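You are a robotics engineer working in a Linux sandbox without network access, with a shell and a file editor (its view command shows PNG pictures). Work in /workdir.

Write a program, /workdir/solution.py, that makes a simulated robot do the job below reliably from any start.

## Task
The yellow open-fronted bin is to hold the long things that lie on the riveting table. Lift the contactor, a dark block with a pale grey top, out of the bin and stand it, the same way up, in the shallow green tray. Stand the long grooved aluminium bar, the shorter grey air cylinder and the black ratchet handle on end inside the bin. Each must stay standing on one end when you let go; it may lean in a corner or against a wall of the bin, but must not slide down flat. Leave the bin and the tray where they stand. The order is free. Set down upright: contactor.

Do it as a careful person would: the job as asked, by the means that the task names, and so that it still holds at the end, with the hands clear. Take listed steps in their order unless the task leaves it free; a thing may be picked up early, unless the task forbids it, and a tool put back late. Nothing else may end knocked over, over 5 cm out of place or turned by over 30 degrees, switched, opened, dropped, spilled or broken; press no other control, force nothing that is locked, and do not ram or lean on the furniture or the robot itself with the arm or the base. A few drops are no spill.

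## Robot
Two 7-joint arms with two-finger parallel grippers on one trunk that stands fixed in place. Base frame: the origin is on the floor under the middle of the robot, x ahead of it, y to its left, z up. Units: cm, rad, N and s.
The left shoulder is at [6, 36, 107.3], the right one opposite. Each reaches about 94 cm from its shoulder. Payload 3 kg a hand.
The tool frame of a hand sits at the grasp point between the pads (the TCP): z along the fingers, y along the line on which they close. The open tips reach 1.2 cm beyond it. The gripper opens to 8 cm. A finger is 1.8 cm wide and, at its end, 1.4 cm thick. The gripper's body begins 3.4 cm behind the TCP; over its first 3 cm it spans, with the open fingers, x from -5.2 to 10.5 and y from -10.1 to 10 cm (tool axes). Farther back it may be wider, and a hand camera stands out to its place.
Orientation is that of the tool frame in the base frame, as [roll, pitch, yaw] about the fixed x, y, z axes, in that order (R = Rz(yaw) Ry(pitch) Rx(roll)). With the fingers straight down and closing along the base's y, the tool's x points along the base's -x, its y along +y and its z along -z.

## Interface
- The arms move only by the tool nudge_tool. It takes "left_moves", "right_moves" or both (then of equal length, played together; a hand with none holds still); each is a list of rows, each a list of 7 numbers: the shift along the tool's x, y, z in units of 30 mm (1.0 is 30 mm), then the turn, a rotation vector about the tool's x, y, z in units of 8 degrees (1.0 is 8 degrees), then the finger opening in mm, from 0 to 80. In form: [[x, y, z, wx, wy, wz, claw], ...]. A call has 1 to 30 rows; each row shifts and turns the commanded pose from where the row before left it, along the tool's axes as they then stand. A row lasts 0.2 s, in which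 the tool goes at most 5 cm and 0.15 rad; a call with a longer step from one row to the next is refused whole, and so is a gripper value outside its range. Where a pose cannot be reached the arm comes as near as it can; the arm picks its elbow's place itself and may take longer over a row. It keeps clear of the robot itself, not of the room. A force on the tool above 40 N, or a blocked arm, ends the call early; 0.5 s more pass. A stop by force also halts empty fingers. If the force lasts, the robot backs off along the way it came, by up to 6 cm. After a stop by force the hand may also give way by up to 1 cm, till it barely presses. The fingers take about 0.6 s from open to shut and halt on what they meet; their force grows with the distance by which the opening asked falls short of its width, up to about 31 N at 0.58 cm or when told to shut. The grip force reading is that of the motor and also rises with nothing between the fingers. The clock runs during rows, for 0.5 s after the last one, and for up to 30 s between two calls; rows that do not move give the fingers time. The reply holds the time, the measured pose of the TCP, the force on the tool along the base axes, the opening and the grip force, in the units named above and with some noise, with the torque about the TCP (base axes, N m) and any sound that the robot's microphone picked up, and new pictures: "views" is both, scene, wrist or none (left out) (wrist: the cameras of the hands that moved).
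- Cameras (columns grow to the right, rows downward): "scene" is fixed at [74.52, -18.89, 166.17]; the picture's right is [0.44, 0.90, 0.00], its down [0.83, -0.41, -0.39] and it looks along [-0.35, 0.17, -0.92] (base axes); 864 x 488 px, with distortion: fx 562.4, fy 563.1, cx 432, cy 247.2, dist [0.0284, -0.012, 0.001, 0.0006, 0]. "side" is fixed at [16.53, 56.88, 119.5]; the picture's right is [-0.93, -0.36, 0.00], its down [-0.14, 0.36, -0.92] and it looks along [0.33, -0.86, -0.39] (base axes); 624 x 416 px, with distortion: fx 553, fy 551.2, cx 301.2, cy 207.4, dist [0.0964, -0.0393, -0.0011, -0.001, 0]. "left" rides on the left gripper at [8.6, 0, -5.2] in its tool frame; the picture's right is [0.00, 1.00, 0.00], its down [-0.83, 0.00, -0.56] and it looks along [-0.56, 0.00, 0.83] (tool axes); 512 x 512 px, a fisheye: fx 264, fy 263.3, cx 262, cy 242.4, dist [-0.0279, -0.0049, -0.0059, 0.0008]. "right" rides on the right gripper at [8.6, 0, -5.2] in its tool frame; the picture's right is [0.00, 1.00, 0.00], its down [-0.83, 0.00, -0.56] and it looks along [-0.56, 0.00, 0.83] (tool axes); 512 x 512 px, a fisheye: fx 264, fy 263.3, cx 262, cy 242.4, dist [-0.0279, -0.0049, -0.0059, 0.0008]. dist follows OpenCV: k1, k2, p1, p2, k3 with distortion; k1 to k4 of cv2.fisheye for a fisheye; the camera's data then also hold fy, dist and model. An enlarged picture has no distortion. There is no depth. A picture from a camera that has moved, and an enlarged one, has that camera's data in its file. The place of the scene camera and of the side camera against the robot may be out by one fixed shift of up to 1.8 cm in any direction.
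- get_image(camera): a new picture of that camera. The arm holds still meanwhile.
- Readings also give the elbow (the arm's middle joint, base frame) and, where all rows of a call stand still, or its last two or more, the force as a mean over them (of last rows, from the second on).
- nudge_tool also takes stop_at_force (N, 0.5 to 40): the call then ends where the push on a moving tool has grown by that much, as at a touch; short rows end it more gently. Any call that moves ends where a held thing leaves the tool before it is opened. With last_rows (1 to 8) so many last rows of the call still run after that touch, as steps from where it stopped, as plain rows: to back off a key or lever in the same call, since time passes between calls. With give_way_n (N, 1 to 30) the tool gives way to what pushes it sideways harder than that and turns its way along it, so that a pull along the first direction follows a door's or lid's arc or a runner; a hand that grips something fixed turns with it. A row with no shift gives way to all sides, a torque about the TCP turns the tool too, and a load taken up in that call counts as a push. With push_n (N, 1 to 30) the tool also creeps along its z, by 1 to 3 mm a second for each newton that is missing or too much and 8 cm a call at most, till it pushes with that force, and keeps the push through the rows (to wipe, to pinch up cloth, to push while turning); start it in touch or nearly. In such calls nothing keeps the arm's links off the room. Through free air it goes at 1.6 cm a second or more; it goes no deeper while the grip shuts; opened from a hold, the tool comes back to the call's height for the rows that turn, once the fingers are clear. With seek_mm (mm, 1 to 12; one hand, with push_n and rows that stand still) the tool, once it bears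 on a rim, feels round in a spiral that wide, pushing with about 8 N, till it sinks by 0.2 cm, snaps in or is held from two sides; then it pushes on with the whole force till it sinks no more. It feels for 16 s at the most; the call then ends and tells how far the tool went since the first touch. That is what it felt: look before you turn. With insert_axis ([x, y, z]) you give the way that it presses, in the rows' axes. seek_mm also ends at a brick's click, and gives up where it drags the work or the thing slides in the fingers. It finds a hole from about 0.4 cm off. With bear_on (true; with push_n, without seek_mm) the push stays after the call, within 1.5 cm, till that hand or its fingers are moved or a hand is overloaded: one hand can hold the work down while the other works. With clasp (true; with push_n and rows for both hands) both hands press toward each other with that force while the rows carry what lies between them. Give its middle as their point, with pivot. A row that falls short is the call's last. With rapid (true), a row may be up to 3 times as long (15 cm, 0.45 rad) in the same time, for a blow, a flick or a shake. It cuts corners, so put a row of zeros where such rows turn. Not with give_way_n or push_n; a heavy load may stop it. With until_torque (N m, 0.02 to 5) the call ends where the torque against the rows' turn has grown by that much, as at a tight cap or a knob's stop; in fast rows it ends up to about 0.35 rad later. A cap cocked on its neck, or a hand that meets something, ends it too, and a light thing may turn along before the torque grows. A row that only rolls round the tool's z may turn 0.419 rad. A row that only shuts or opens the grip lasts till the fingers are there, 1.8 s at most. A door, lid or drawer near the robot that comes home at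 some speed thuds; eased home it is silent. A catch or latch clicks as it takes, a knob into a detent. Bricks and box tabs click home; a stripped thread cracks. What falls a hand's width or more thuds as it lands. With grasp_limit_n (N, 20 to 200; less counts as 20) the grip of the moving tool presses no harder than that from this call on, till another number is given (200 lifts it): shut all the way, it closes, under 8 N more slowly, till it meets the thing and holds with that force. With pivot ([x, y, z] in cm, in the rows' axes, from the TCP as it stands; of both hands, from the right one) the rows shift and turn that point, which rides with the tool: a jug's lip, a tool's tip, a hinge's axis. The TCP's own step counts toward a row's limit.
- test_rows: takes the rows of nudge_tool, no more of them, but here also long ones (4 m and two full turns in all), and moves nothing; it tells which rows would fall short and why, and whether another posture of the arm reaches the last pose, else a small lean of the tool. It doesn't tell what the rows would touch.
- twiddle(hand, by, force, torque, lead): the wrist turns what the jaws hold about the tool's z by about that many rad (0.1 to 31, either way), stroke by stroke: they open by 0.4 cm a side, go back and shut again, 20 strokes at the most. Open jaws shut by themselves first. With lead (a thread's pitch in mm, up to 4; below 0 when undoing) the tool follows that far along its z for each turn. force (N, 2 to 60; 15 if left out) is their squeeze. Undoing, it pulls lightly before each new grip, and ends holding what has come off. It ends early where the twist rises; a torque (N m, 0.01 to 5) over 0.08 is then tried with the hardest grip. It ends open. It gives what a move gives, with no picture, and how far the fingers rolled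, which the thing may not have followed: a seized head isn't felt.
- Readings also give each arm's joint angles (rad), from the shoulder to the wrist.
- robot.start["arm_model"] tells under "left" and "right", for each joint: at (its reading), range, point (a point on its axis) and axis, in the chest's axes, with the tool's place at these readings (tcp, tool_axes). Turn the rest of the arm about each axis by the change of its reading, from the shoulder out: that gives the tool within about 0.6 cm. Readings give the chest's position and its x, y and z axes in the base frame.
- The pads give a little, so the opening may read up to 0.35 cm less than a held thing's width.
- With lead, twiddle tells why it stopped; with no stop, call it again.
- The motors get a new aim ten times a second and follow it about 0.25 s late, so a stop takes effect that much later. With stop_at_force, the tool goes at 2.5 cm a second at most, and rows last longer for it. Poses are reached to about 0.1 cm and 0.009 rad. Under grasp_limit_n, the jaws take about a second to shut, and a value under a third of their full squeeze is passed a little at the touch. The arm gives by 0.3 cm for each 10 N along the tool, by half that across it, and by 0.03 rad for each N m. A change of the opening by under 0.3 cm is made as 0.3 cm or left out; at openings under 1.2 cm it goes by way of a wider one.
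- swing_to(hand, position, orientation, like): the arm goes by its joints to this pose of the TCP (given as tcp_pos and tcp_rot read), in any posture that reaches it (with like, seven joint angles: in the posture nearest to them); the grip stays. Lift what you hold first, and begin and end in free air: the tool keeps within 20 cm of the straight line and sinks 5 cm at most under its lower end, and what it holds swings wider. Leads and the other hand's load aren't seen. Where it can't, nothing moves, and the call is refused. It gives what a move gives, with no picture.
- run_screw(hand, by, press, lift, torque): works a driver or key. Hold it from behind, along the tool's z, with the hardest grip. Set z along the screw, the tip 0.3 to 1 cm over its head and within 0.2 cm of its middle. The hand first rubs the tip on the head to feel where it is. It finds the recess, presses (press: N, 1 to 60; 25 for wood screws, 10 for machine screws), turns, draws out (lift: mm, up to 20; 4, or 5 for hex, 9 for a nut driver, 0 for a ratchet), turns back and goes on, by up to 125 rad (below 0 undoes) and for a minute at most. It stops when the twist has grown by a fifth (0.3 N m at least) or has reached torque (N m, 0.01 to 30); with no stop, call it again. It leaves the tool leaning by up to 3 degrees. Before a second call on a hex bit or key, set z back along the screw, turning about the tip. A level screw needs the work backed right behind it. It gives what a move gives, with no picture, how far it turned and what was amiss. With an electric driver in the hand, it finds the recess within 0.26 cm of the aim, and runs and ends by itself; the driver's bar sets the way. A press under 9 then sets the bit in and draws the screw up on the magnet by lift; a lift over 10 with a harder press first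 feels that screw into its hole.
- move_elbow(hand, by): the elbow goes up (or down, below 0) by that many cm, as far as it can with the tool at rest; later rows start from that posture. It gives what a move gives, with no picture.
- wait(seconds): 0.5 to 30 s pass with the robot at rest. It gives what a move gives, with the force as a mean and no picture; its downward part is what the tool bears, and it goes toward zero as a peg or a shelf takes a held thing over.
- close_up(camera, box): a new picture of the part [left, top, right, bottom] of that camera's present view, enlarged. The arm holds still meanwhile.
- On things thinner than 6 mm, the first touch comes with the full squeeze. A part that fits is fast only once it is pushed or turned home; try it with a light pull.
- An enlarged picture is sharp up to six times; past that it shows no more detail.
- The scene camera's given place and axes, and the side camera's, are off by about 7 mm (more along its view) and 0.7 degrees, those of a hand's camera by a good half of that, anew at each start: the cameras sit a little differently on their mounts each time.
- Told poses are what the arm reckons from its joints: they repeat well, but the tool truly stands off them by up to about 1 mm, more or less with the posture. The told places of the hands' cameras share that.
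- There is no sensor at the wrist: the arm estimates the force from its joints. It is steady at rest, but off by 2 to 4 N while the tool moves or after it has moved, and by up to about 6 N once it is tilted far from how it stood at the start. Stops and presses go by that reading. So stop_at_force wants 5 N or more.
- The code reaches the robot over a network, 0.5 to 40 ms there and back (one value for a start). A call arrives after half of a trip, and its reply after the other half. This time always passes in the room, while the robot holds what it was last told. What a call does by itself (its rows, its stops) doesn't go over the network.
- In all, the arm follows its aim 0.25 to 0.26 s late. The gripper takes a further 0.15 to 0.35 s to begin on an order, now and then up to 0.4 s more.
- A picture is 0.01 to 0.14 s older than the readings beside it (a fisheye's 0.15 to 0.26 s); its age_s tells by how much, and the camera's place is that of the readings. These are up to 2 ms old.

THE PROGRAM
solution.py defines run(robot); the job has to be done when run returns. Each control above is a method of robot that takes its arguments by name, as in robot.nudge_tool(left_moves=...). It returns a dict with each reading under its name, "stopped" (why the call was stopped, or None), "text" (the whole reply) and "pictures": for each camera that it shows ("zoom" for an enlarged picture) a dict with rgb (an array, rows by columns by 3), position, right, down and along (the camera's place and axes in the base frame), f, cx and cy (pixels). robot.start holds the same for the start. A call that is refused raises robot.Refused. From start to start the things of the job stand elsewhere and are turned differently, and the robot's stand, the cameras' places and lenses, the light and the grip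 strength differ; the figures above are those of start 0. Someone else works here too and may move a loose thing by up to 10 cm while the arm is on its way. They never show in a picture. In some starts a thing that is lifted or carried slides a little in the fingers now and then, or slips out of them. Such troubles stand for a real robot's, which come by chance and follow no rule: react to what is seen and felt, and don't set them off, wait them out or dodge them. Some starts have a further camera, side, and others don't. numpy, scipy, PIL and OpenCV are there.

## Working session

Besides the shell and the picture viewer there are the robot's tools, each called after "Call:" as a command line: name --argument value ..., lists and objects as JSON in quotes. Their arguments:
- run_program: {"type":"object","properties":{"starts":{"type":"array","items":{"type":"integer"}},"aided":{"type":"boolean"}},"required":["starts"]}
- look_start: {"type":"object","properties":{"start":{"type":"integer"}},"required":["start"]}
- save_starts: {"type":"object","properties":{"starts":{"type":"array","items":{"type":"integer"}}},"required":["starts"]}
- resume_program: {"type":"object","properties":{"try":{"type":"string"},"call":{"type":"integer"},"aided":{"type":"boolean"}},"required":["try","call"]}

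Start 0 reads:
time: 0.0
left_tcp_pos: [54.29, 16.82, 103.22]
left_tcp_rot: [-3.141, 0.002, 3.14]
left_contact_force: [0.0, 0.0, 0.0]
left_ft_torque: [0.0, 0.0, 0.0]
left_finger_gap: 8.01
left_grasp_force: 0.0
left_joint angles: [0.255, -0.04, 0.124, 2.222, 0.005, 0.958, 0.374]
left_elbow: [12.41, 33.31, 139.21]
right_tcp_pos: [53.77, -37.17, 106.15]
right_tcp_rot: [-3.141, 0.0, -3.141]
right_contact_force: [0.0, 0.0, 0.0]
right_ft_torque: [0.0, 0.0, 0.0]
right_finger_gap: 8.01
right_grasp_force: 0.1
right_joint angles: [-0.031, -0.195, 0.005, 2.318, 0.002, 1.019, -0.026]
right_elbow: [7.9, -35.99, 139.91]
chest position: [-0.01, 0.0, 107.3]
chest axes: [[1.0, 0.0002, 0.0], [-0.0002, 1.0, 0.0], [0.0, 0.0, 1.0]]
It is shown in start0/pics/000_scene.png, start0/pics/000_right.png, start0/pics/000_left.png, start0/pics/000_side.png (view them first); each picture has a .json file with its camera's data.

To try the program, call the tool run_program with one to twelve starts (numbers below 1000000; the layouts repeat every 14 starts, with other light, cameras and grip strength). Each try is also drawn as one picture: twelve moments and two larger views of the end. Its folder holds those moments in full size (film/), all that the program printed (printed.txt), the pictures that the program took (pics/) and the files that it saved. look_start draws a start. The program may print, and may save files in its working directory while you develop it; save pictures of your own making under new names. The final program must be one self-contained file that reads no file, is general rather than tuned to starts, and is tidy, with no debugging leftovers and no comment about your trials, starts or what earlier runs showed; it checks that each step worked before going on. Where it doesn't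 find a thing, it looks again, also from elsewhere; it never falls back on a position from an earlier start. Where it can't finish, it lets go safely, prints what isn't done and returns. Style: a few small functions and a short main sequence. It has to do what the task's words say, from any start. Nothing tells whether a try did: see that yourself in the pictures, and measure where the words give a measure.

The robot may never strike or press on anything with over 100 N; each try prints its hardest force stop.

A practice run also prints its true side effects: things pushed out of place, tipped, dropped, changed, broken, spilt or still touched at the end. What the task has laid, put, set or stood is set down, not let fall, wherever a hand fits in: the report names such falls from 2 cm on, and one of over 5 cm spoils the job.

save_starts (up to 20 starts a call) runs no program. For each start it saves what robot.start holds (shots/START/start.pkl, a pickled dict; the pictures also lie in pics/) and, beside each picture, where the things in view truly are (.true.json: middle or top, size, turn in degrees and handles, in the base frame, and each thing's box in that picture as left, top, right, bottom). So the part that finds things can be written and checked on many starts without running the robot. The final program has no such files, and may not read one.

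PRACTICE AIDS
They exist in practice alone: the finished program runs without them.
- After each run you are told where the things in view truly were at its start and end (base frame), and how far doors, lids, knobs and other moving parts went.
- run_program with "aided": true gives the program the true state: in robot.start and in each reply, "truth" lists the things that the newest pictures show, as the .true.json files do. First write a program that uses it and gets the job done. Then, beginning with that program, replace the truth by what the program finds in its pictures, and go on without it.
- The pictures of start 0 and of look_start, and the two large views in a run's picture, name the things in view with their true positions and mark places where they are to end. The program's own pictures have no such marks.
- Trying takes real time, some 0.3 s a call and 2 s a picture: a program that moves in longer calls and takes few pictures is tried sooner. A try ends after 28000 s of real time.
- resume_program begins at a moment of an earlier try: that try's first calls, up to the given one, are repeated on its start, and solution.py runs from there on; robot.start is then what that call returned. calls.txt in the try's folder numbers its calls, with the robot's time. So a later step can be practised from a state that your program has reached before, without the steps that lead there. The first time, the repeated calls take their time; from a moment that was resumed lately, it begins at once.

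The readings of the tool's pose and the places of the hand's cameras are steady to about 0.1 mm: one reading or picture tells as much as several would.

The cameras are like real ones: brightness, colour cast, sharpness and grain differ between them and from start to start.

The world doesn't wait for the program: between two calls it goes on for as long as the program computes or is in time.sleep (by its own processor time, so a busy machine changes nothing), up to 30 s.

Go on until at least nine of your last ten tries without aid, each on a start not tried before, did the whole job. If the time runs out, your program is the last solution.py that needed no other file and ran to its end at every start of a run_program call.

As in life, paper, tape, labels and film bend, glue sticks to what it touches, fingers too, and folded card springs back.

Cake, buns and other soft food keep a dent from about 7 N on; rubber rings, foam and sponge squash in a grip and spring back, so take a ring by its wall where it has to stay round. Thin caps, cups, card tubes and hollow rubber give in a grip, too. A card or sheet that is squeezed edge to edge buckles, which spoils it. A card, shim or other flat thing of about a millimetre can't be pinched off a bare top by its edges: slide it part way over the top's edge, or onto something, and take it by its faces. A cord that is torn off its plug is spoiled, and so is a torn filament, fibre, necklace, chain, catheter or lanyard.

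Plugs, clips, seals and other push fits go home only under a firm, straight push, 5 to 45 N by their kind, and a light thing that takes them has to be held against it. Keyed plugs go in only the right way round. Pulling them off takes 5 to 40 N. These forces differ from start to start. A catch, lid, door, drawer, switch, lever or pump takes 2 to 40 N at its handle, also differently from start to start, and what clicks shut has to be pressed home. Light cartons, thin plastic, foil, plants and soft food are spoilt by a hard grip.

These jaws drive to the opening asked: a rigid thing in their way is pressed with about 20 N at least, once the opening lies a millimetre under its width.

```bash
cd /workdir; ls -laR . | head -50; nproc; free -g; python3 -c "import cv2, numpy, scipy; print(cv2.__version__, numpy.__version__, scipy.__version__)"; python3 --version
```

```text
.:
total 16
drwxr-xr-x  4 agent agent 4096 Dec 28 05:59 .
drwxr-xr-x 22 root  root  4096 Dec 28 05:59 ..
drwxr-xr-x  2 agent agent 4096 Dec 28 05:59 pics
drwxr-xr-x  3 agent agent 4096 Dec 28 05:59 start0

./pics:
total 8
drwxr-xr-x 2 agent agent 4096 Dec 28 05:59 .
drwxr-xr-x 4 agent agent 4096 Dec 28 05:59 ..

./start0:
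total 12
drwxr-xr-x 3 agent agent 4096 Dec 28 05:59 .
drwxr-xr-x 4 agent agent 4096 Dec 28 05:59 ..
drwxr-xr-x 2 agent agent 4096 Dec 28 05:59 pics

./start0/pics:
total 1760
drwxr-xr-x 2 agent agent   4096 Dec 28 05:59 .
drwxr-xr-x 3 agent agent   4096 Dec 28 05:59 ..
-rw-r--r-- 1 agent agent    270 Jan  1  1970 000_left.json
-rw-r--r-- 1 agent agent 378385 Jan  1  1970 000_left.png
-rw-r--r-- 1 agent agent    269 Jan  1  1970 000_right.json
-rw-r--r-- 1 agent agent 381786 Jan  1  1970 000_right.png
-rw-r--r-- 1 agent agent    271 Jan  1  1970 000_scene.json
-rw-r--r-- 1 agent agent 647278 Jan  1  1970 000_scene.png
-rw-r--r-- 1 agent agent    274 Jan  1  1970 000_side.json
-rw-r--r-- 1 agent agent 356822 Jan  1  1970 000_side.png
2
               total        used        free      shared  buff/cache   available
Mem:               3           0           3           0           0           3
Swap:              0           0           0
4.12.0 2.3.5 1.16.1
Python 3.13.15
```

View /workdir/start0/pics/000_scene.png

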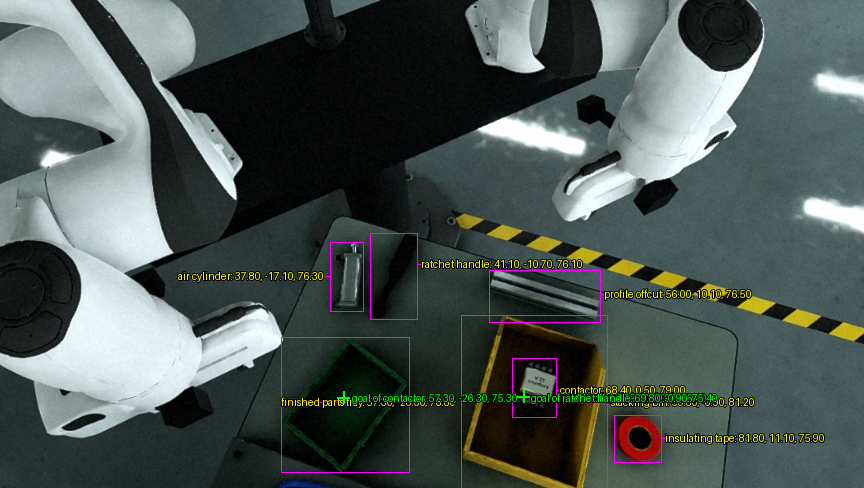

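View /workdir/start0/pics/000_right.png

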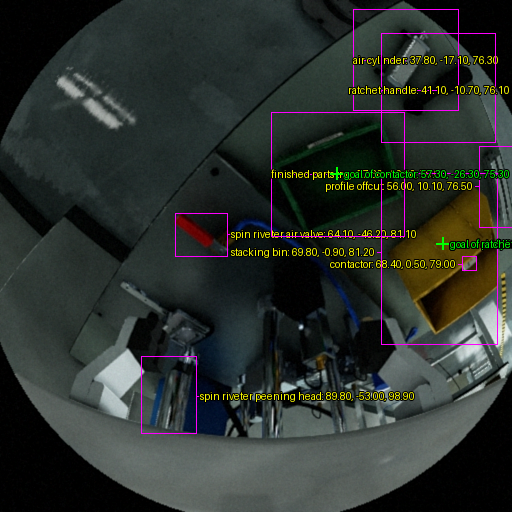

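View /workdir/start0/pics/000_left.png

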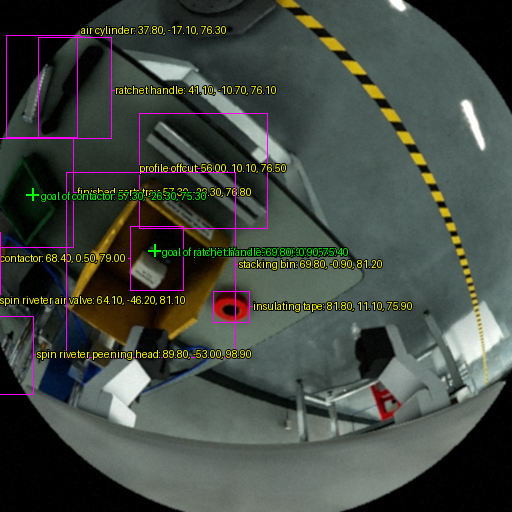

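View /workdir/start0/pics/000_side.png

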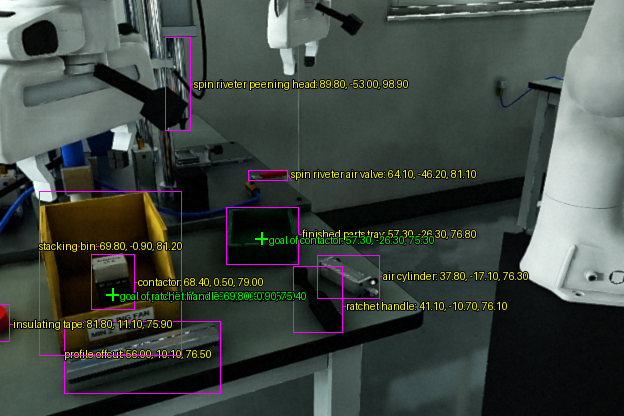

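Call:
save_starts --starts '[0,1,2,3,4,5,6,7,8,9,10,11,12,13,14,15,16,17,18,19]'

```text
shots/0: start.pkl, pics/000_scene.true.json, pics/000_right.true.json, pics/000_left.true.json, pics/000_side.true.json
shots/1: start.pkl, pics/000_scene.true.json, pics/000_right.true.json, pics/000_left.true.json, pics/000_side.true.json
shots/2: start.pkl, pics/000_scene.true.json, pics/000_right.true.json, pics/000_left.true.json, pics/000_side.true.json
shots/3: start.pkl, pics/000_scene.true.json, pics/000_right.true.json, pics/000_left.true.json, pics/000_side.true.json
shots/4: start.pkl, pics/000_scene.true.json, pics/000_right.true.json, pics/000_left.true.json, pics/000_side.true.json
shots/5: start.pkl, pics/000_scene.true.json, pics/000_right.true.json, pics/000_left.true.json, pics/000_side.true.json
shots/6: start.pkl, pics/000_scene.true.json, pics/000_right.true.json, pics/000_left.true.json, pics/000_side.true.json
shots/7: start.pkl, pics/000_scene.true.json, pics/000_right.true.json, pics/000_left.true.json, pics/000_side.true.json
shots/8: start.pkl, pics/000_scene.true.json, pics/000_right.true.json, pics/000_left.true.json, pics/000_side.true.json
shots/9: start.pkl, pics/000_scene.true.json, pics/000_right.true.json, pics/000_left.true.json, pics/000_side.true.json
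shots/10: start.pkl, pics/000_scene.true.json, pics/000_right.true.json, pics/000_left.true.json, pics/000_side.true.json
shots/11: start.pkl, pics/000_scene.true.json, pics/000_right.true.json, pics/000_left.true.json, pics/000_side.true.json
shots/12: start.pkl, pics/000_scene.true.json, pics/000_right.true.json, pics/000_left.true.json, pics/000_side.true.json
shots/13: start.pkl, pics/000_scene.true.json, pics/000_right.true.json, pics/000_left.true.json, pics/000_side.true.json
shots/14: start.pkl, pics/000_scene.true.json, pics/000_right.true.json, pics/000_left.true.json, pics/000_side.true.json
shots/15: start.pkl, pics/000_scene.true.json, pics/000_right.true.json, pics/000_left.true.json, pics/000_side.true.json
shots/16: start.pkl, pics/000_scene.true.json, pics/000_right.true.json, pics/000_left.true.json, pics/000_side.true.json
shots/17: start.pkl, pics/000_scene.true.json, pics/000_right.true.json, pics/000_left.true.json, pics/000_side.true.json
shots/18: start.pkl, pics/000_scene.true.json, pics/000_right.true.json, pics/000_left.true.json, pics/000_side.true.json
shots/19: start.pkl, pics/000_scene.true.json, pics/000_right.true.json, pics/000_left.true.json, pics/000_side.true.json
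```

```bash
cd /workdir; cat start0/pics/*.json; ls -R shots | head -40
```

```text
{"position": [45.74, 16.83, 108.46], "right": [0.002, 1.0, 0.0031], "down": [0.8264, -0.0034, 0.5631], "along": [0.5631, 0.0015, -0.8264], "f": 264.0, "cx": 262.0, "cy": 242.4, "fy": 263.3, "dist": [-0.0279, -0.0049, -0.0059, 0.0008], "model": "fisheye", "age_s": 0.186}{"position": [45.11, -37.2, 111.25], "right": [0.0003, 1.0, 0.0018], "down": [0.827, -0.0013, 0.5621], "along": [0.5621, 0.0014, -0.827], "f": 264.0, "cx": 262.0, "cy": 242.4, "fy": 263.3, "dist": [-0.0279, -0.0049, -0.0059, 0.0008], "model": "fisheye", "age_s": 0.224}{"position": [74.52, -18.89, 166.17], "right": [0.4421, 0.897, 0.0], "down": [0.8251, -0.4066, -0.3923], "along": [-0.3519, 0.1734, -0.9198], "f": 562.4, "cx": 432.0, "cy": 247.2, "fy": 563.1, "dist": [0.0284, -0.012, 0.001, 0.0006, 0], "model": "radial", "age_s": 0.106}{"position": [16.53, 56.88, 119.5], "right": [-0.9319, -0.3626, 0.0], "down": [-0.1405, 0.3611, -0.9219], "along": [0.3343, -0.8591, -0.3875], "f": 553.0, "cx": 301.2, "cy": 207.4, "fy": 551.2, "dist": [0.0964, -0.0393, -0.0011, -0.001, 0], "model": "radial", "age_s": 0.11}shots:
0
1
10
11
12
13
14
15
16
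17
18
19
2
3
4
5
6
7
8
9

shots/0:
pics
start.pkl

shots/0/pics:
000_left.json
000_left.png
000_left.true.json
000_right.json
000_right.png
000_right.true.json
000_scene.json
000_scene.png
000_scene.true.json
000_side.json
000_side.png
000_side.true.json
```

```bash
cd /workdir; cat shots/0/pics/000_scene.true.json; echo; cat shots/0/pics/000_side.true.json; echo; python3 -c "
import pickle
d=pickle.load(open('shots/0/start.pkl','rb'))
for k,v in d.items():
    if k=='pictures':
        for c,p in v.items(): print(c,{a:(b if a!='rgb' else b.shape) for a,b in p.items()})
    else: print(k,repr(v))
"
```

```text
{"time_s": 0.0, "things": [{"name": "contactor", "centre": [68.4, 0.5, 79.0], "size": [4.4, 7.2, 7.2], "yaw": -135.0, "tilt": 0, "foot_top_z": [75.4, 82.6], "box": [512, 358, 556, 417]}, {"name": "done tray", "top": [57.3, -26.3, 75.3], "size": [14.4, 10.4], "yaw": -63.0}, {"name": "air cylinder", "centre": [37.8, -17.1, 76.3], "size": [12.0, 2.7, 2.7], "yaw": 151.0, "tilt": 0, "foot_top_z": [75.0, 77.7], "box": [330, 242, 363, 311]}, {"name": "bin", "top": [69.8, -0.9, 75.4], "size": [13.2, 12.0], "yaw": -135.0}, {"name": "profile offcut", "centre": [56.0, 10.1, 76.5], "size": [17.8, 3.0, 3.0], "yaw": -135.0, "tilt": 0, "foot_top_z": [75.0, 78.0], "box": [489, 270, 600, 322]}, {"name": "ratchet handle", "centre": [41.1, -10.7, 76.1], "size": [15.7, 2.6, 2.2], "yaw": -49.0, "tilt": 0, "foot_top_z": [75.0, 77.2], "box": [370, 233, 417, 319]}, {"name": "spin riveter air valve", "centre": [64.1, -46.2, 81.1], "handles": [[63.5, -46.8, 81.1]], "moves": "turns", "axis": [0.0, 0.0, 1.0], "pivot": [67.2, -43.1, 80.9], "now": 0.0, "shut_open": [0.0, 90.0]}, {"name": "finished parts tray", "centre": [57.3, -26.3, 76.8], "size": [15.2, 11.2, 3.7], "yaw": -63.0, "tilt": 0,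 "foot_top_z": [75.0, 78.7], "box": [281, 337, 409, 472]}, {"name": "stacking bin", "centre": [69.8, -0.9, 81.2], "size": [15.2, 22.0, 12.5], "yaw": -135.0, "tilt": 0, "foot_top_z": [75.0, 87.5], "box": [461, 315, 607, 492]}, {"name": "insulating tape", "centre": [81.8, 11.1, 75.9], "size": [6.2, 6.2, 1.8], "yaw": -135.0, "tilt": 0, "foot_top_z": [75.0, 76.8], "box": [614, 415, 661, 462]}, {"name": "spin riveter peening head", "centre": [89.8, -53.0, 98.9], "moves": "slides", "axis": [0.0, 0.0, -1.0], "now": 0.0, "shut_open": [0.0, 6.0]}]}
{"time_s": 0.0, "things": [{"name": "contactor", "centre": [68.4, 0.5, 79.0], "size": [4.4, 7.2, 7.2], "yaw": -135.0, "tilt": 0, "foot_top_z": [75.4, 82.6], "box": [91, 254, 134, 309]}, {"name": "done tray", "top": [57.3, -26.3, 75.3], "size": [14.4, 10.4], "yaw": -63.0}, {"name": "air cylinder", "centre": [37.8, -17.1, 76.3], "size": [12.0, 2.7, 2.7], "yaw": 151.0, "tilt": 0, "foot_top_z": [75.0, 77.7], "box": [317, 255, 379, 298]}, {"name": "bin", "top": [69.8, -0.9, 75.4], "size": [13.2, 12.0], "yaw": -135.0}, {"name": "profile offcut", "centre": [56.0, 10.1, 76.5], "size": [17.8, 3.0, 3.0], "yaw": -135.0, "tilt": 0, "foot_top_z": [75.0, 78.0], "box": [64, 321, 220, 393]}, {"name": "ratchet handle", "centre": [41.1, -10.7, 76.1], "size": [15.7, 2.6, 2.2], "yaw": -49.0, "tilt": 0, "foot_top_z": [75.0, 77.2], "box": [293, 266, 342, 332]}, {"name": "spin riveter air valve", "centre": [64.1, -46.2, 81.1], "handles": [[63.5, -46.8, 81.1]], "moves": "turns", "axis": [0.0, 0.0, 1.0], "pivot": [67.2, -43.1, 80.9], "now": 0.0, "shut_open": [0.0, 90.0], "box": [248, 170, 287, 180]}, {"name": "finished parts tray", "centre": [57.3, -26.3, 76.8], "size": [15.2, 11.2, 3.7], "yaw": -63.0, "tilt": 0, "foot_top_z": [75.0, 78.7], "box": [226, 207, 298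, 264]}, {"name": "stacking bin", "centre": [69.8, -0.9, 81.2], "size": [15.2, 22.0, 12.5], "yaw": -135.0, "tilt": 0, "foot_top_z": [75.0, 87.5], "box": [39, 191, 181, 355]}, {"name": "insulating tape", "centre": [81.8, 11.1, 75.9], "size": [6.2, 6.2, 1.8], "yaw": -135.0, "tilt": 0, "foot_top_z": [75.0, 76.8], "box": [-25, 304, 9, 341]}, {"name": "spin riveter peening head", "centre": [89.8, -53.0, 98.9], "moves": "slides", "axis": [0.0, 0.0, -1.0], "now": 0.0, "shut_open": [0.0, 6.0], "box": [165, 37, 190, 130]}]}
stopped None
text 'time: 0.0\nleft_tcp_pos: [54.29, 16.82, 103.22]\nleft_tcp_rot: [-3.141, 0.002, 3.14]\nleft_contact_force: [0.0, 0.0, 0.0]\nleft_ft_torque: [0.0, 0.0, 0.0]\nleft_finger_gap: 8.01\nleft_grasp_force: 0.0\nleft_joint angles: [0.255, -0.04, 0.124, 2.222, 0.005, 0.958, 0.374]\nleft_elbow: [12.41, 33.31, 139.21]\nright_tcp_pos: [53.77, -37.17, 106.15]\nright_tcp_rot: [-3.141, 0.0, -3.141]\nright_contact_force: [0.0, 0.0, 0.0]\nright_ft_torque: [0.0, 0.0, 0.0]\nright_finger_gap: 8.01\nright_grasp_force: 0.1\nright_joint angles: [-0.031, -0.195, 0.005, 2.318, 0.002, 1.019, -0.026]\nright_elbow: [7.9, -35.99, 139.91]\nchest position: [-0.01, 0.0, 107.3]\nchest axes: [[1.0, 0.0002, 0.0], [-0.0002, 1.0, 0.0], [0.0, 0.0, 1.0]]'
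time 0.0
left_tcp_pos [54.29, 16.82, 103.22]
left_tcp_rot [-3.141, 0.002, 3.14]
left_contact_force [0.0, 0.0, 0.0]
left_ft_torque [0.0, 0.0, 0.0]
left_finger_gap 8.01
left_grasp_force 0.0
left_joint angles [0.255, -0.04, 0.124, 2.222, 0.005, 0.958, 0.374]
left_elbow [12.41, 33.31, 139.21]
right_tcp_pos [53.77, -37.17, 106.15]
right_tcp_rot [-3.141, 0.0, -3.141]
right_contact_force [0.0, 0.0, 0.0]
right_ft_torque [0.0, 0.0, 0.0]
right_finger_gap 8.01
right_grasp_force 0.1
right_joint angles [-0.031, -0.195, 0.005, 2.318, 0.002, 1.019, -0.026]
right_elbow [7.9, -35.99, 139.91]
chest position [-0.01, 0.0, 107.3]
chest axes [[1.0, 0.0002, 0.0], [-0.0002, 1.0, 0.0], [0.0, 0.0, 1.0]]
scene {'position': array([ 74.52, -18.89, 166.17]), 'right': array([0.4421, 0.897 , 0.    ]), 'down': array([ 0.8251, -0.4066, -0.3923]), 'along': array([-0.3519,  0.1734, -0.9198]), 'f': 562.4, 'cx': 432.0, 'cy': 247.2, 'fy': 563.1, 'dist': array([ 0.0284, -0.012 ,  0.001 ,  0.0006,  0.    ]), 'model': 'radial', 'age_s': 0.106, 'rgb': (488, 864, 3)}
right {'position': array([ 45.11, -37.2 , 111.25]), 'right': array([3.0e-04, 1.0e+00, 1.8e-03]), 'down': array([ 0.827 , -0.0013,  0.5621]), 'along': array([ 0.5621,  0.0014, -0.827 ]), 'f': 264.0, 'cx': 262.0, 'cy': 242.4, 'fy': 263.3, 'dist': array([-0.0279, -0.0049, -0.0059,  0.0008]), 'model': 'fisheye', 'age_s': 0.224, 'rgb': (512, 512, 3)}
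left {'position': array([ 45.74,  16.83, 108.46]), 'right': array([0.002 , 1.    , 0.0031]), 'down': array([ 0.8264, -0.0034,  0.5631]), 'along': array([ 0.5631,  0.0015, -0.8264]), 'f': 264.0, 'cx': 262.0, 'cy': 242.4, 'fy': 263.3, 'dist': array([-0.0279, -0.0049, -0.0059,  0.0008]), 'model': 'fisheye', 'age_s': 0.186, 'rgb': (512, 512, 3)}
side {'position': array([ 16.53,  56.88, 119.5 ]), 'right': array([-0.9319, -0.3626,  0.    ]), 'down': array([-0.1405,  0.3611, -0.9219]), 'along': array([ 0.3343, -0.8591, -0.3875]), 'f': 553.0, 'cx': 301.2, 'cy': 207.4, 'fy': 551.2, 'dist': array([ 0.0964, -0.0393, -0.0011, -0.001 ,  0.    ]), 'model': 'radial', 'age_s': 0.11, 'rgb': (416, 624, 3)}
arm_model {'left': {'at': [0.25395, -0.03997, 0.12339, 2.2218, 0.00454, 0.95853, 0.37333], 'range': [[-2.86234, 2.86234], [-1.72788, 1.72788], [-2.86234, 2.86234], [0.10472, 3.03687], [-2.86234, 2.86234], [-0.57596, 3.12414], [-3.64774, 2.07694]], 'point': [[6.0, 36.0, 0.0], [6.0, 36.0, 0.0], [4.78, 36.32, 31.57], [12.44, 33.28, 31.9], [46.11, 20.02, 16.61], [46.11, 20.02, 16.61], [54.31, 16.81, 5.92]], 'axis': [[0.0, 0.0, -1.0], [0.2512, 0.9679, 0.0], [0.0386, -0.01, -0.9992], [0.3684, 0.9297, 0.0049], [-0.7623, 0.299, 0.574], [0.366, 0.9306, 0.0012], [-0.0013, -0.0008, 1.0]], 'slides': [False, False, False, False, False, False, False], 'tcp': [54.32, 16.82, -4.08], 'tool_axes': [[-1.0, 0.0015, -0.0012], [0.0015, 1.0, 0.0008], [0.0013, 0.0008, -1.0]]}, 'right': {'at': [-0.03089, -0.19618, 0.00593, 2.3178, 0.00122, 1.01997, -0.02601], 'range': [[-2.86234, 2.86234], [-1.72788, 1.72788], [-2.86234, 2.86234], [0.10472, 3.03687], [-2.86234, 2.86234], [-0.57596, 3.12414], [-3.64774, 2.07694]], 'point': [[6.0, -36.0, 0.0], [6.0, -36.0, 0.0], [-0.16, -35.81, 30.99], [7.93, -36.01, 32.6], [44.96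, -36.96, 19.54], [44.96, -36.96, 19.54], [53.76, -37.19, 8.84]], 'axis': [[0.0, 0.0, 1.0], [0.0309, 0.9995, 0.0], [-0.1949, 0.006, 0.9808], [0.0251, 0.9997, -0.0012], [0.8518, -0.022, -0.5233], [0.0258, 0.9997, -0.0001], [0.0001, -0.0001, -1.0]], 'slides': [False, False, False, False, False, False, False], 'tcp': [53.76, -37.19, -1.16], 'tool_axes': [[-1.0, -0.0002, -0.0001], [-0.0002, 1.0, -0.0001], [0.0001, -0.0001, -1.0]]}}
```

```bash
cd /workdir; cat > truth.py <<'E'
import json,glob
def truth(s):
    T={}
    for f in glob.glob(f'/workdir/shots/{s}/pics/*.true.json'):
        for t in json.load(open(f))['things']: T[t['name']]=t
    return T
E
python3 -c "
from truth import *
import pickle
for s in range(20):
    d=pickle.load(open(f'shots/{s}/start.pkl','rb'))
    print('==',s,list(d['pictures']),d['left_tcp_pos'],d['right_tcp_pos'],d['chest position'], d['pictures']['scene']['position'],d['pictures']['scene']['along'],d['pictures']['scene']['rgb'].shape,d['pictures']['scene']['f'])
    for n,t in sorted(truth(s).items()):
        print('   ',n,t.get('centre',t.get('top')),t.get('size'),t.get('yaw'),t.get('foot_top_z'))
"
```

```text
== 0 ['scene', 'right', 'left', 'side'] [54.29, 16.82, 103.22] [53.77, -37.17, 106.15] [-0.01, 0.0, 107.3] [ 74.52 -18.89 166.17] [-0.3519  0.1734 -0.9198] (488, 864, 3) 562.4
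    air cylinder [37.8, -17.1, 76.3] [12.0, 2.7, 2.7] 151.0 [75.0, 77.7]
    bin [69.8, -0.9, 75.4] [13.2, 12.0] -135.0 None
    contactor [68.4, 0.5, 79.0] [4.4, 7.2, 7.2] -135.0 [75.4, 82.6]
    done tray [57.3, -26.3, 75.3] [14.4, 10.4] -63.0 None
    finished parts tray [57.3, -26.3, 76.8] [15.2, 11.2, 3.7] -63.0 [75.0, 78.7]
    insulating tape [81.8, 11.1, 75.9] [6.2, 6.2, 1.8] -135.0 [75.0, 76.8]
    profile offcut [56.0, 10.1, 76.5] [17.8, 3.0, 3.0] -135.0 [75.0, 78.0]
    ratchet handle [41.1, -10.7, 76.1] [15.7, 2.6, 2.2] -49.0 [75.0, 77.2]
    spin riveter air valve [64.1, -46.2, 81.1] None None None
    spin riveter peening head [89.8, -53.0, 98.9] None None None
    stacking bin [69.8, -0.9, 81.2] [15.2, 22.0, 12.5] -135.0 [75.0, 87.5]
== 1 ['scene', 'right', 'left', 'side'] [57.73, 38.84, 99.54] [55.0, -14.64, 103.81] [0.02, -0.01, 107.29] [ 64.08  28.   168.6 ] [-0.1684 -0.2834 -0.9441] (488, 864, 3) 504.6
    air cylinder [38.1, -6.3, 76.3] [12.0, 2.7, 2.7] -115.0 [75.0, 77.7]
    contactor [75.0, 14.2, 79.0] [4.4, 7.2, 7.2] -135.0 [75.4, 82.6]
    done tray [62.1, -10.6, 75.3] [14.4, 10.4] -143.0 None
    finished parts tray [62.1, -10.6, 76.8] [15.2, 11.2, 3.7] -143.0 [75.0, 78.7]
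    insulating tape [88.5, 24.8, 75.9] [6.2, 6.2, 1.8] -135.0 [75.0, 76.8]
    profile offcut [60.6, 22.3, 76.5] [17.8, 3.0, 3.0] -125.0 [75.0, 78.0]
    ratchet handle [50.5, 2.1, 76.1] [15.7, 2.6, 2.2] -47.0 [75.0, 77.2]
    spin riveter air valve [64.1, -39.1, 81.1] None None None
    stacking bin [76.4, 12.8, 81.2] [15.2, 22.0, 12.5] -135.0 [75.0, 87.5]
== 2 ['scene', 'right', 'left', 'side'] [52.43, 19.47, 105.24] [53.5, -26.42, 106.21] [0.0, -0.01, 107.31] [ 68.79   9.06 165.81] [-0.2969 -0.1779 -0.9382] (488, 864, 3) 466.8
    air cylinder [41.8, -18.9, 76.3] [12.0, 2.7, 2.7] 117.0 [75.0, 77.7]
    bin [67.7, 8.6, 75.4] [13.2, 12.0] -135.0 None
    contactor [66.3, 10.0, 79.0] [4.4, 7.2, 7.2] -135.0 [75.4, 82.6]
    done tray [60.5, -15.1, 75.3] [14.4, 10.4] 34.0 None
    finished parts tray [60.5, -15.1, 76.8] [15.2, 11.2, 3.7] 34.0 [75.0, 78.7]
    insulating tape [79.8, 20.6, 75.9] [6.2, 6.2, 1.8] -135.0 [75.0, 76.8]
    profile offcut [54.0, 19.6, 76.5] [17.8, 3.0, 3.0] -135.0 [75.0, 78.0]
    ratchet handle [36.6, -0.6, 76.1] [15.7, 2.6, 2.2] 32.0 [75.0, 77.2]
    spin riveter air valve [60.6, -42.7, 81.1] None None None
    spin riveter peening head [86.3, -49.5, 98.9] None None None
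    stacking bin [67.7, 8.6, 81.2] [15.2, 22.0, 12.5] -135.0 [75.0, 87.5]
== 3 ['scene', 'right', 'left', 'side'] [52.74, 26.63, 102.93] [62.79, -25.55, 102.42] [0.0, 0.02, 107.29] [ 52.08   9.18 165.89] [ 0.0981 -0.1416 -0.985 ] (488, 864, 3) 472.8
    air cylinder [78.1, -17.8, 76.3] [12.0, 2.7, 2.7] 44.0 [75.0, 77.7]
    bin [57.5, 13.2, 75.4] [13.2, 12.0] -45.0 None
    contactor [56.1, 11.8, 79.0] [4.4, 7.2, 7.2] -45.0 [75.4, 82.6]
    done tray [76.4, 6.4, 75.3] [14.4, 10.4] -140.0 None
    finished parts tray [76.4, 6.4, 76.8] [15.2, 11.2, 3.7] -140.0 [75.0, 78.7]
    insulating tape [45.5, 25.2, 75.9] [6.2, 6.2, 1.8] -45.0 [75.0, 76.8]
    profile offcut [43.4, 4.4, 76.5] [17.8, 3.0, 3.0] 146.0 [75.0, 78.0]
    ratchet handle [67.6, -11.8, 76.1] [15.7, 2.6, 2.2] -127.0 [75.0, 77.2]
    stacking bin [57.5, 13.2, 81.2] [15.2, 22.0, 12.5] -45.0 [75.0, 87.5]
== 4 ['scene', 'right', 'left', 'side'] [55.49, 21.69, 104.62] [50.85, -21.36, 98.84] [0.0, -0.0, 107.31] [ 33.33   4.09 169.98] [ 0.1825 -0.0569 -0.9816] (488, 864, 3) 517.9
    air cylinder [40.8, -9.0, 76.3] [12.0, 2.7, 2.7] 130.0 [75.0, 77.7]
    contactor [74.3, 13.5, 79.0] [4.4, 7.2, 7.2] -135.0 [75.4, 82.6]
    done tray [61.2, -13.9, 75.3] [14.4, 10.4] -115.0 None
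    finished parts tray [61.2, -13.9, 76.8] [15.2, 11.2, 3.7] -115.0 [75.0, 78.7]
    insulating tape [87.7, 24.1, 75.9] [6.2, 6.2, 1.8] -135.0 [75.0, 76.8]
    profile offcut [59.5, 8.3, 76.5] [17.8, 3.0, 3.0] 130.0 [75.0, 78.0]
    ratchet handle [47.4, 5.7, 76.1] [15.7, 2.6, 2.2] 0.0 [75.0, 77.2]
    spin riveter air valve [64.1, -39.1, 81.1] None None None
    stacking bin [75.7, 12.1, 81.2] [15.2, 22.0, 12.5] -135.0 [75.0, 87.5]
== 5 ['scene', 'right', 'left', 'side'] [54.68, 26.64, 101.59] [57.02, -27.01, 103.62] [-0.01, -0.01, 107.29] [ 43.29   1.87 171.17] [ 0.0317 -0.0898 -0.9955] (488, 864, 3) 649.9
    air cylinder [40.5, -19.1, 76.3] [12.0, 2.7, 2.7] 145.0 [75.0, 77.7]
    contactor [70.8, 10.0, 79.0] [4.4, 7.2, 7.2] -135.0 [75.4, 82.6]
    done tray [68.6, -13.0, 75.3] [14.4, 10.4] -136.0 None
    finished parts tray [68.6, -13.0, 76.8] [15.2, 11.2, 3.7] -136.0 [75.0, 78.7]
    insulating tape [84.2, 20.6, 75.9] [6.2, 6.2, 1.8] -135.0 [75.0, 76.8]
    profile offcut [53.4, 16.5, 76.5] [17.8, 3.0, 3.0] -137.0 [75.0, 78.0]
    ratchet handle [49.6, -1.9, 76.1] [15.7, 2.6, 2.2] -96.0 [75.0, 77.2]
    spin riveter air valve [60.6, -42.7, 81.1] None None None
    spin riveter loading slide [85.1, -50.6, 79.7] None None None
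    spin riveter peening head [86.3, -49.5, 98.9] None None None
    stacking bin [72.2, 8.6, 81.2] [15.2, 22.0, 12.5] -135.0 [75.0, 87.5]
== 6 ['scene', 'right', 'left', 'side'] [59.57, 31.92, 104.02] [57.18, -20.8, 97.99] [-0.02, -0.01, 107.3] [ 78.     4.61 174.51] [-0.4073  0.0357 -0.9126] (488, 864, 3) 536.9
    air cylinder [32.5, -9.0, 76.3] [12.0, 2.7, 2.7] -110.0 [75.0, 77.7]
    bin [70.5, 6.9, 75.4] [13.2, 12.0] -135.0 None
    contactor [69.1, 8.3, 79.0] [4.4, 7.2, 7.2] -135.0 [75.4, 82.6]
    done tray [57.1, -20.8, 75.3] [14.4, 10.4] 40.0 None
    finished parts tray [57.1, -20.8, 76.8] [15.2, 11.2, 3.7] 40.0 [75.0, 78.7]
    insulating tape [82.5, 18.9, 75.9] [6.2, 6.2, 1.8] -135.0 [75.0, 76.8]
    profile offcut [63.4, 24.9, 76.5] [17.8, 3.0, 3.0] -154.0 [75.0, 78.0]
    ratchet handle [46.4, 1.4, 76.1] [15.7, 2.6, 2.2] -163.0 [75.0, 77.2]
    spin riveter air valve [64.1, -39.1, 81.1] None None None
    spin riveter loading slide [88.7, -47.1, 79.7] None None None
    spin riveter peening head [89.8, -45.9, 98.9] None None None
    stacking bin [70.5, 6.9, 81.2] [15.2, 22.0, 12.5] -135.0 [75.0, 87.5]
== 7 ['scene', 'right', 'left', 'side'] [55.52, 20.61, 105.93] [46.25, -24.66, 97.87] [-0.04, -0.0, 107.3] [ 73.32 -16.04 166.3 ] [-0.3835  0.1917 -0.9034] (488, 864, 3) 563.6
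    air cylinder [31.0, -8.4, 76.3] [12.0, 2.7, 2.7] 115.0 [75.0, 77.7]
    bin [68.5, 4.9, 75.4] [13.2, 12.0] -135.0 None
    contactor [67.1, 6.3, 79.0] [4.4, 7.2, 7.2] -135.0 [75.4, 82.6]
    done tray [53.7, -16.4, 75.3] [14.4, 10.4] 47.0 None
    finished parts tray [53.7, -16.4, 76.8] [15.2, 11.2, 3.7] 47.0 [75.0, 78.7]
    insulating tape [80.5, 16.9, 75.9] [6.2, 6.2, 1.8] -135.0 [75.0, 76.8]
    profile offcut [50.9, 13.4, 76.5] [17.8, 3.0, 3.0] -122.0 [75.0, 78.0]
    ratchet handle [41.0, -0.5, 76.1] [15.7, 2.6, 2.2] 111.0 [75.0, 77.2]
    spin riveter air valve [64.1, -39.1, 81.1] None None None
    stacking bin [68.5, 4.9, 81.2] [15.2, 22.0, 12.5] -135.0 [75.0, 87.5]
== 8 ['scene', 'right', 'left', 'side'] [54.99, 31.09, 100.74] [57.76, -23.42, 102.89] [-0.01, -0.0, 107.31] [ 62.52  14.58 174.4 ] [-0.1191 -0.1807 -0.9763] (488, 864, 3) 447.3
    air cylinder [40.8, -16.6, 76.3] [12.0, 2.7, 2.7] -17.0 [75.0, 77.7]
    contactor [79.6, 11.7, 79.0] [4.4, 7.2, 7.2] -135.0 [75.4, 82.6]
    done tray [63.3, -20.7, 75.3] [14.4, 10.4] 70.0 None
    finished parts tray [63.3, -20.7, 76.8] [15.2, 11.2, 3.7] 70.0 [75.0, 78.7]
    profile offcut [67.2, 21.3, 76.5] [17.8, 3.0, 3.0] -135.0 [75.0, 78.0]
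    ratchet handle [64.5, 2.7, 76.1] [15.7, 2.6, 2.2] -117.0 [75.0, 77.2]
    spin riveter air valve [67.6, -42.7, 81.1] None None None
    spin riveter peening head [93.3, -49.5, 98.9] None None None
    stacking bin [81.0, 10.3, 81.2] [15.2, 22.0, 12.5] -135.0 [75.0, 87.5]
== 9 ['scene', 'right', 'left', 'side'] [58.59, 17.63, 104.06] [54.45, -24.17, 107.11] [-0.01, -0.0, 107.29] [ 63.77  -1.5  175.96] [-0.1371 -0.0892 -0.9865] (488, 864, 3) 434.0
    air cylinder [43.6, -20.2, 76.3] [12.0, 2.7, 2.7] 22.0 [75.0, 77.7]
    bin [78.9, 8.2, 75.4] [13.2, 12.0] -135.0 None
    contactor [77.5, 9.6, 79.0] [4.4, 7.2, 7.2] -135.0 [75.4, 82.6]
    done tray [61.0, -23.2, 75.3] [14.4, 10.4] 55.0 None
    finished parts tray [61.0, -23.2, 76.8] [15.2, 11.2, 3.7] 55.0 [75.0, 78.7]
    insulating tape [90.9, 20.2, 75.9] [6.2, 6.2, 1.8] -135.0 [75.0, 76.8]
    profile offcut [67.3, 21.4, 76.5] [17.8, 3.0, 3.0] -140.0 [75.0, 78.0]
    ratchet handle [57.6, -1.2, 76.1] [15.7, 2.6, 2.2] -105.0 [75.0, 77.2]
    spin riveter air valve [67.6, -42.7, 81.1] None None None
    stacking bin [78.9, 8.2, 81.2] [15.2, 22.0, 12.5] -135.0 [75.0, 87.5]
== 10 ['scene', 'right', 'left', 'side'] [59.55, 17.67, 98.55] [57.69, -21.39, 104.79] [0.0, 0.01, 107.29] [ 78.97  13.82 173.24] [-0.247  -0.1974 -0.9487] (488, 864, 3) 444.8
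    air cylinder [48.1, -17.4, 76.3] [12.0, 2.7, 2.7] 33.0 [75.0, 77.7]
    contactor [73.5, 5.7, 79.0] [4.4, 7.2, 7.2] -135.0 [75.4, 82.6]
    done tray [61.1, -21.4, 75.3] [14.4, 10.4] -158.0 None
    finished parts tray [61.1, -21.4, 76.8] [15.2, 11.2, 3.7] -158.0 [75.0, 78.7]
    insulating tape [87.0, 16.3, 75.9] [6.2, 6.2, 1.8] -135.0 [75.0, 76.8]
    profile offcut [77.7, 27.4, 76.5] [17.8, 3.0, 3.0] 139.0 [75.0, 78.0]
    ratchet handle [52.8, -4.5, 76.1] [15.7, 2.6, 2.2] 47.0 [75.0, 77.2]
    spin riveter air valve [71.2, -39.1, 81.1] None None None
    stacking bin [75.0, 4.2, 81.2] [15.2, 22.0, 12.5] -135.0 [75.0, 87.5]
== 11 ['scene', 'right', 'left', 'side'] [40.61, 6.02, 105.83] [50.51, -45.33, 102.47] [0.0, 0.0, 107.31] [ 19.31 -24.87 165.2 ] [ 0.2938  0.1097 -0.9495] (488, 864, 3) 465.2
    air cylinder [35.6, -24.2, 76.3] [12.0, 2.7, 2.7] -45.0 [75.0, 77.7]
    bin [65.1, -5.6, 75.4] [13.2, 12.0] -135.0 None
    contactor [63.6, -4.2, 79.0] [4.4, 7.2, 7.2] -135.0 [75.4, 82.6]
    done tray [55.8, -32.0, 75.3] [14.4, 10.4] 43.0 None
    finished parts tray [55.8, -32.0, 76.8] [15.2, 11.2, 3.7] 43.0 [75.0, 78.7]
    profile offcut [46.5, -5.3, 76.5] [17.8, 3.0, 3.0] 150.0 [75.0, 78.0]
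    ratchet handle [36.9, -14.3, 76.1] [15.7, 2.6, 2.2] 109.0 [75.0, 77.2]
    spin riveter air valve [64.1, -46.2, 81.1] None None None
    spin riveter peening head [89.8, -53.0, 98.9] None None None
    stacking bin [65.1, -5.6, 81.2] [15.2, 22.0, 12.5] -135.0 [75.0, 87.5]
== 12 ['scene', 'right', 'left', 'side'] [52.71, 28.62, 105.12] [49.04, -15.57, 103.13] [0.01, -0.02, 107.31] [ 75.23  21.42 168.88] [-0.2955 -0.2625 -0.9186] (488, 864, 3) 477.1
    air cylinder [34.5, -6.1, 76.3] [12.0, 2.7, 2.7] 143.0 [75.0, 77.7]
    contactor [72.5, 11.7, 79.0] [4.4, 7.2, 7.2] -135.0 [75.4, 82.6]
    done tray [54.9, -23.1, 75.3] [14.4, 10.4] 26.0 None
    finished parts tray [54.9, -23.1, 76.8] [15.2, 11.2, 3.7] 26.0 [75.0, 78.7]
    insulating tape [86.0, 22.3, 75.9] [6.2, 6.2, 1.8] -135.0 [75.0, 76.8]
    profile offcut [56.7, 16.7, 76.5] [17.8, 3.0, 3.0] -130.0 [75.0, 78.0]
    ratchet handle [44.4, 2.2, 76.1] [15.7, 2.6, 2.2] 157.0 [75.0, 77.2]
    spin riveter air valve [60.6, -42.7, 81.1] None None None
    stacking bin [74.0, 10.3, 81.2] [15.2, 22.0, 12.5] -135.0 [75.0, 87.5]
== 13 ['scene', 'right', 'left', 'side'] [48.1, 21.59, 105.15] [50.69, -22.42, 98.12] [0.0, 0.01, 107.3] [ 80.57  17.83 165.81] [-0.3185 -0.2565 -0.9126] (488, 864, 3) 546.8
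    air cylinder [51.8, -3.9, 76.3] [12.0, 2.7, 2.7] -51.0 [75.0, 77.7]
    bin [73.8, 14.0, 75.4] [13.2, 12.0] -90.0 None
    contactor [71.8, 14.0, 79.0] [4.4, 7.2, 7.2] -90.0 [75.4, 82.6]
    done tray [80.6, -7.1, 75.3] [14.4, 10.4] 93.0 None
    finished parts tray [80.6, -7.1, 76.8] [15.2, 11.2, 3.7] 93.0 [75.0, 78.7]
    insulating tape [73.8, 31.0, 75.9] [6.2, 6.2, 1.8] -90.0 [75.0, 76.8]
    profile offcut [51.9, 18.9, 76.5] [17.8, 3.0, 3.0] -73.0 [75.0, 78.0]
    ratchet handle [59.0, -20.9, 76.1] [15.7, 2.6, 2.2] -46.0 [75.0, 77.2]
    stacking bin [73.8, 14.0, 81.2] [15.2, 22.0, 12.5] -90.0 [75.0, 87.5]
== 14 ['scene', 'right', 'left', 'side'] [53.7, 15.06, 106.83] [49.88, -25.06, 103.42] [0.0, -0.01, 107.29] [ 55.61   9.73 168.25] [-0.1403 -0.1762 -0.9743] (488, 864, 3) 506.3
    air cylinder [37.8, -17.1, 76.3] [12.0, 2.7, 2.7] 151.0 [75.0, 77.7]
    contactor [68.4, 0.5, 79.0] [4.4, 7.2, 7.2] -135.0 [75.4, 82.6]
    done tray [57.3, -26.3, 75.3] [14.4, 10.4] -63.0 None
    finished parts tray [57.3, -26.3, 76.8] [15.2, 11.2, 3.7] -63.0 [75.0, 78.7]
    insulating tape [81.8, 11.1, 75.9] [6.2, 6.2, 1.8] -135.0 [75.0, 76.8]
    profile offcut [56.0, 10.0, 76.5] [17.8, 3.0, 3.0] -135.0 [75.0, 78.0]
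    ratchet handle [41.1, -10.7, 76.1] [15.7, 2.6, 2.2] -49.0 [75.0, 77.2]
    spin riveter air valve [64.1, -46.2, 81.1] None None None
    stacking bin [69.8, -0.9, 81.2] [15.2, 22.0, 12.5] -135.0 [75.0, 87.5]
== 15 ['scene', 'right', 'left', 'side'] [46.5, 30.72, 105.42] [62.31, -14.39, 100.11] [0.0, -0.0, 107.3] [ 33.63  16.03 170.65] [ 0.1678 -0.1999 -0.9653] (488, 864, 3) 649.9
    air cylinder [38.1, -6.3, 76.3] [12.0, 2.7, 2.7] -115.0 [75.0, 77.7]
    contactor [75.0, 14.2, 79.0] [4.4, 7.2, 7.2] -135.0 [75.4, 82.6]
    done tray [62.1, -10.6, 75.3] [14.4, 10.4] -143.0 None
    finished parts tray [62.1, -10.6, 76.8] [15.2, 11.2, 3.7] -143.0 [75.0, 78.7]
    profile offcut [60.6, 22.3, 76.5] [17.8, 3.0, 3.0] -125.0 [75.0, 78.0]
    ratchet handle [50.5, 2.1, 76.1] [15.7, 2.6, 2.2] -47.0 [75.0, 77.2]
    spin riveter air valve [64.1, -39.1, 81.1] None None None
    spin riveter peening head [89.8, -45.9, 98.9] None None None
    stacking bin [76.4, 12.8, 81.2] [15.2, 22.0, 12.5] -135.0 [75.0, 87.5]
== 16 ['scene', 'right', 'left', 'side'] [57.01, 19.34, 107.26] [64.17, -21.7, 99.12] [0.0, -0.01, 107.29] [ 21.65 -20.81 165.03] [ 0.2061  0.2837 -0.9365] (488, 864, 3) 480.5
    air cylinder [41.8, -18.9, 76.3] [12.0, 2.7, 2.7] 117.0 [75.0, 77.7]
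    bin [67.7, 8.6, 75.4] [13.2, 12.0] -135.0 None
    contactor [66.3, 10.1, 79.0] [4.4, 7.2, 7.2] -135.0 [75.4, 82.6]
    done tray [60.5, -15.1, 75.3] [14.4, 10.4] 34.0 None
    finished parts tray [60.5, -15.1, 76.8] [15.2, 11.2, 3.7] 34.0 [75.0, 78.7]
    insulating tape [79.8, 20.7, 75.9] [6.2, 6.2, 1.8] -135.0 [75.0, 76.8]
    profile offcut [53.9, 19.6, 76.5] [17.8, 3.0, 3.0] -135.0 [75.0, 78.0]
    ratchet handle [36.6, -0.5, 76.1] [15.7, 2.6, 2.2] 32.0 [75.0, 77.2]
    spin riveter air valve [60.6, -42.7, 81.1] None None None
    spin riveter loading slide [85.1, -50.6, 79.7] None None None
    spin riveter peening head [86.3, -49.5, 98.9] None None None
    stacking bin [67.7, 8.6, 81.2] [15.2, 22.0, 12.5] -135.0 [75.0, 87.5]
== 17 ['scene', 'right', 'left', 'side'] [54.98, 28.52, 104.67] [62.02, -29.45, 105.68] [-0.01, -0.01, 107.3] [ 45.92 -12.19 165.92] [ 0.1739  0.1728 -0.9695] (488, 864, 3) 649.9
    air cylinder [78.1, -17.8, 76.3] [12.0, 2.7, 2.7] 44.0 [75.0, 77.7]
    bin [57.5, 13.2, 75.4] [13.2, 12.0] -45.0 None
    contactor [56.1, 11.8, 79.0] [4.4, 7.2, 7.2] -45.0 [75.4, 82.6]
    done tray [76.4, 6.4, 75.3] [14.4, 10.4] -140.0 None
    finished parts tray [76.4, 6.4, 76.8] [15.2, 11.2, 3.7] -140.0 [75.0, 78.7]
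    insulating tape [45.5, 25.2, 75.9] [6.2, 6.2, 1.8] -45.0 [75.0, 76.8]
    profile offcut [43.4, 4.4, 76.5] [17.8, 3.0, 3.0] 146.0 [75.0, 78.0]
    ratchet handle [67.6, -11.8, 76.1] [15.7, 2.6, 2.2] -127.0 [75.0, 77.2]
    stacking bin [57.5, 13.2, 81.2] [15.2, 22.0, 12.5] -45.0 [75.0, 87.5]
== 18 ['scene', 'right', 'left', 'side'] [45.76, 25.45, 96.66] [57.32, -26.39, 102.57] [-0.0, -0.01, 107.31] [ 81.38  -2.93 166.15] [-0.4085  0.0651 -0.9104] (488, 864, 3) 534.4
    air cylinder [40.8, -9.0, 76.3] [12.0, 2.7, 2.7] 130.0 [75.0, 77.7]
    bin [75.7, 12.1, 75.4] [13.2, 12.0] -135.0 None
    contactor [74.3, 13.5, 79.0] [4.4, 7.2, 7.2] -135.0 [75.4, 82.6]
    done tray [61.2, -13.9, 75.3] [14.4, 10.4] -115.0 None
    finished parts tray [61.2, -13.9, 76.8] [15.2, 11.2, 3.7] -115.0 [75.0, 78.7]
    profile offcut [59.5, 8.3, 76.5] [17.8, 3.0, 3.0] 130.0 [75.0, 78.0]
    ratchet handle [47.4, 5.7, 76.1] [15.7, 2.6, 2.2] 0.0 [75.0, 77.2]
    spin riveter air valve [64.1, -39.1, 81.1] None None None
    spin riveter loading slide [88.7, -47.1, 79.7] None None None
    spin riveter peening head [89.8, -45.9, 98.9] None None None
    stacking bin [75.7, 12.1, 81.2] [15.2, 22.0, 12.5] -135.0 [75.0, 87.5]
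== 19 ['scene', 'right', 'left', 'side'] [57.51, 27.05, 100.22] [50.67, -21.59, 101.26] [-0.02, -0.0, 107.3] [ 19.15  -6.49 165.66] [ 0.3344  0.0536 -0.9409] (488, 864, 3) 441.0
    air cylinder [40.5, -19.1, 76.3] [12.0, 2.7, 2.7] 145.0 [75.0, 77.7]
    bin [72.2, 8.6, 75.4] [13.2, 12.0] -135.0 None
    contactor [70.8, 10.0, 79.0] [4.4, 7.2, 7.2] -135.0 [75.4, 82.6]
    done tray [68.6, -13.0, 75.3] [14.4, 10.4] -136.0 None
    finished parts tray [68.6, -13.0, 76.8] [15.2, 11.2, 3.7] -136.0 [75.0, 78.7]
    insulating tape [84.2, 20.6, 75.9] [6.2, 6.2, 1.8] -135.0 [75.0, 76.8]
    profile offcut [53.4, 16.5, 76.5] [17.8, 3.0, 3.0] -137.0 [75.0, 78.0]
    ratchet handle [49.6, -1.9, 76.1] [15.7, 2.6, 2.2] -96.0 [75.0, 77.2]
    spin riveter air valve [60.6, -42.7, 81.1] None None None
    stacking bin [72.2, 8.6, 81.2] [15.2, 22.0, 12.5] -135.0 [75.0, 87.5]
```

```bash
cd /workdir; mkdir -p v; python3 -c "
import pickle,cv2,numpy as np
for g in range(2):
    ims=[]
    for s in range(g*8,g*8+8):
        d=pickle.load(open(f'shots/{s}/start.pkl','rb'))
        im=d['pictures']['scene']['rgb'][:,:,::-1].copy()
        im=cv2.resize(im,(864,488))
        cv2.putText(im,str(s),(10,30),0,1,(0,0,255),2)
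        ims.append(im)
    cv2.imwrite(f'v/scenes{g}.png',np.vstack([np.hstack(ims[i:i+2]) for i in range(0,8,2)]))
"
```

```text
(no output)
```

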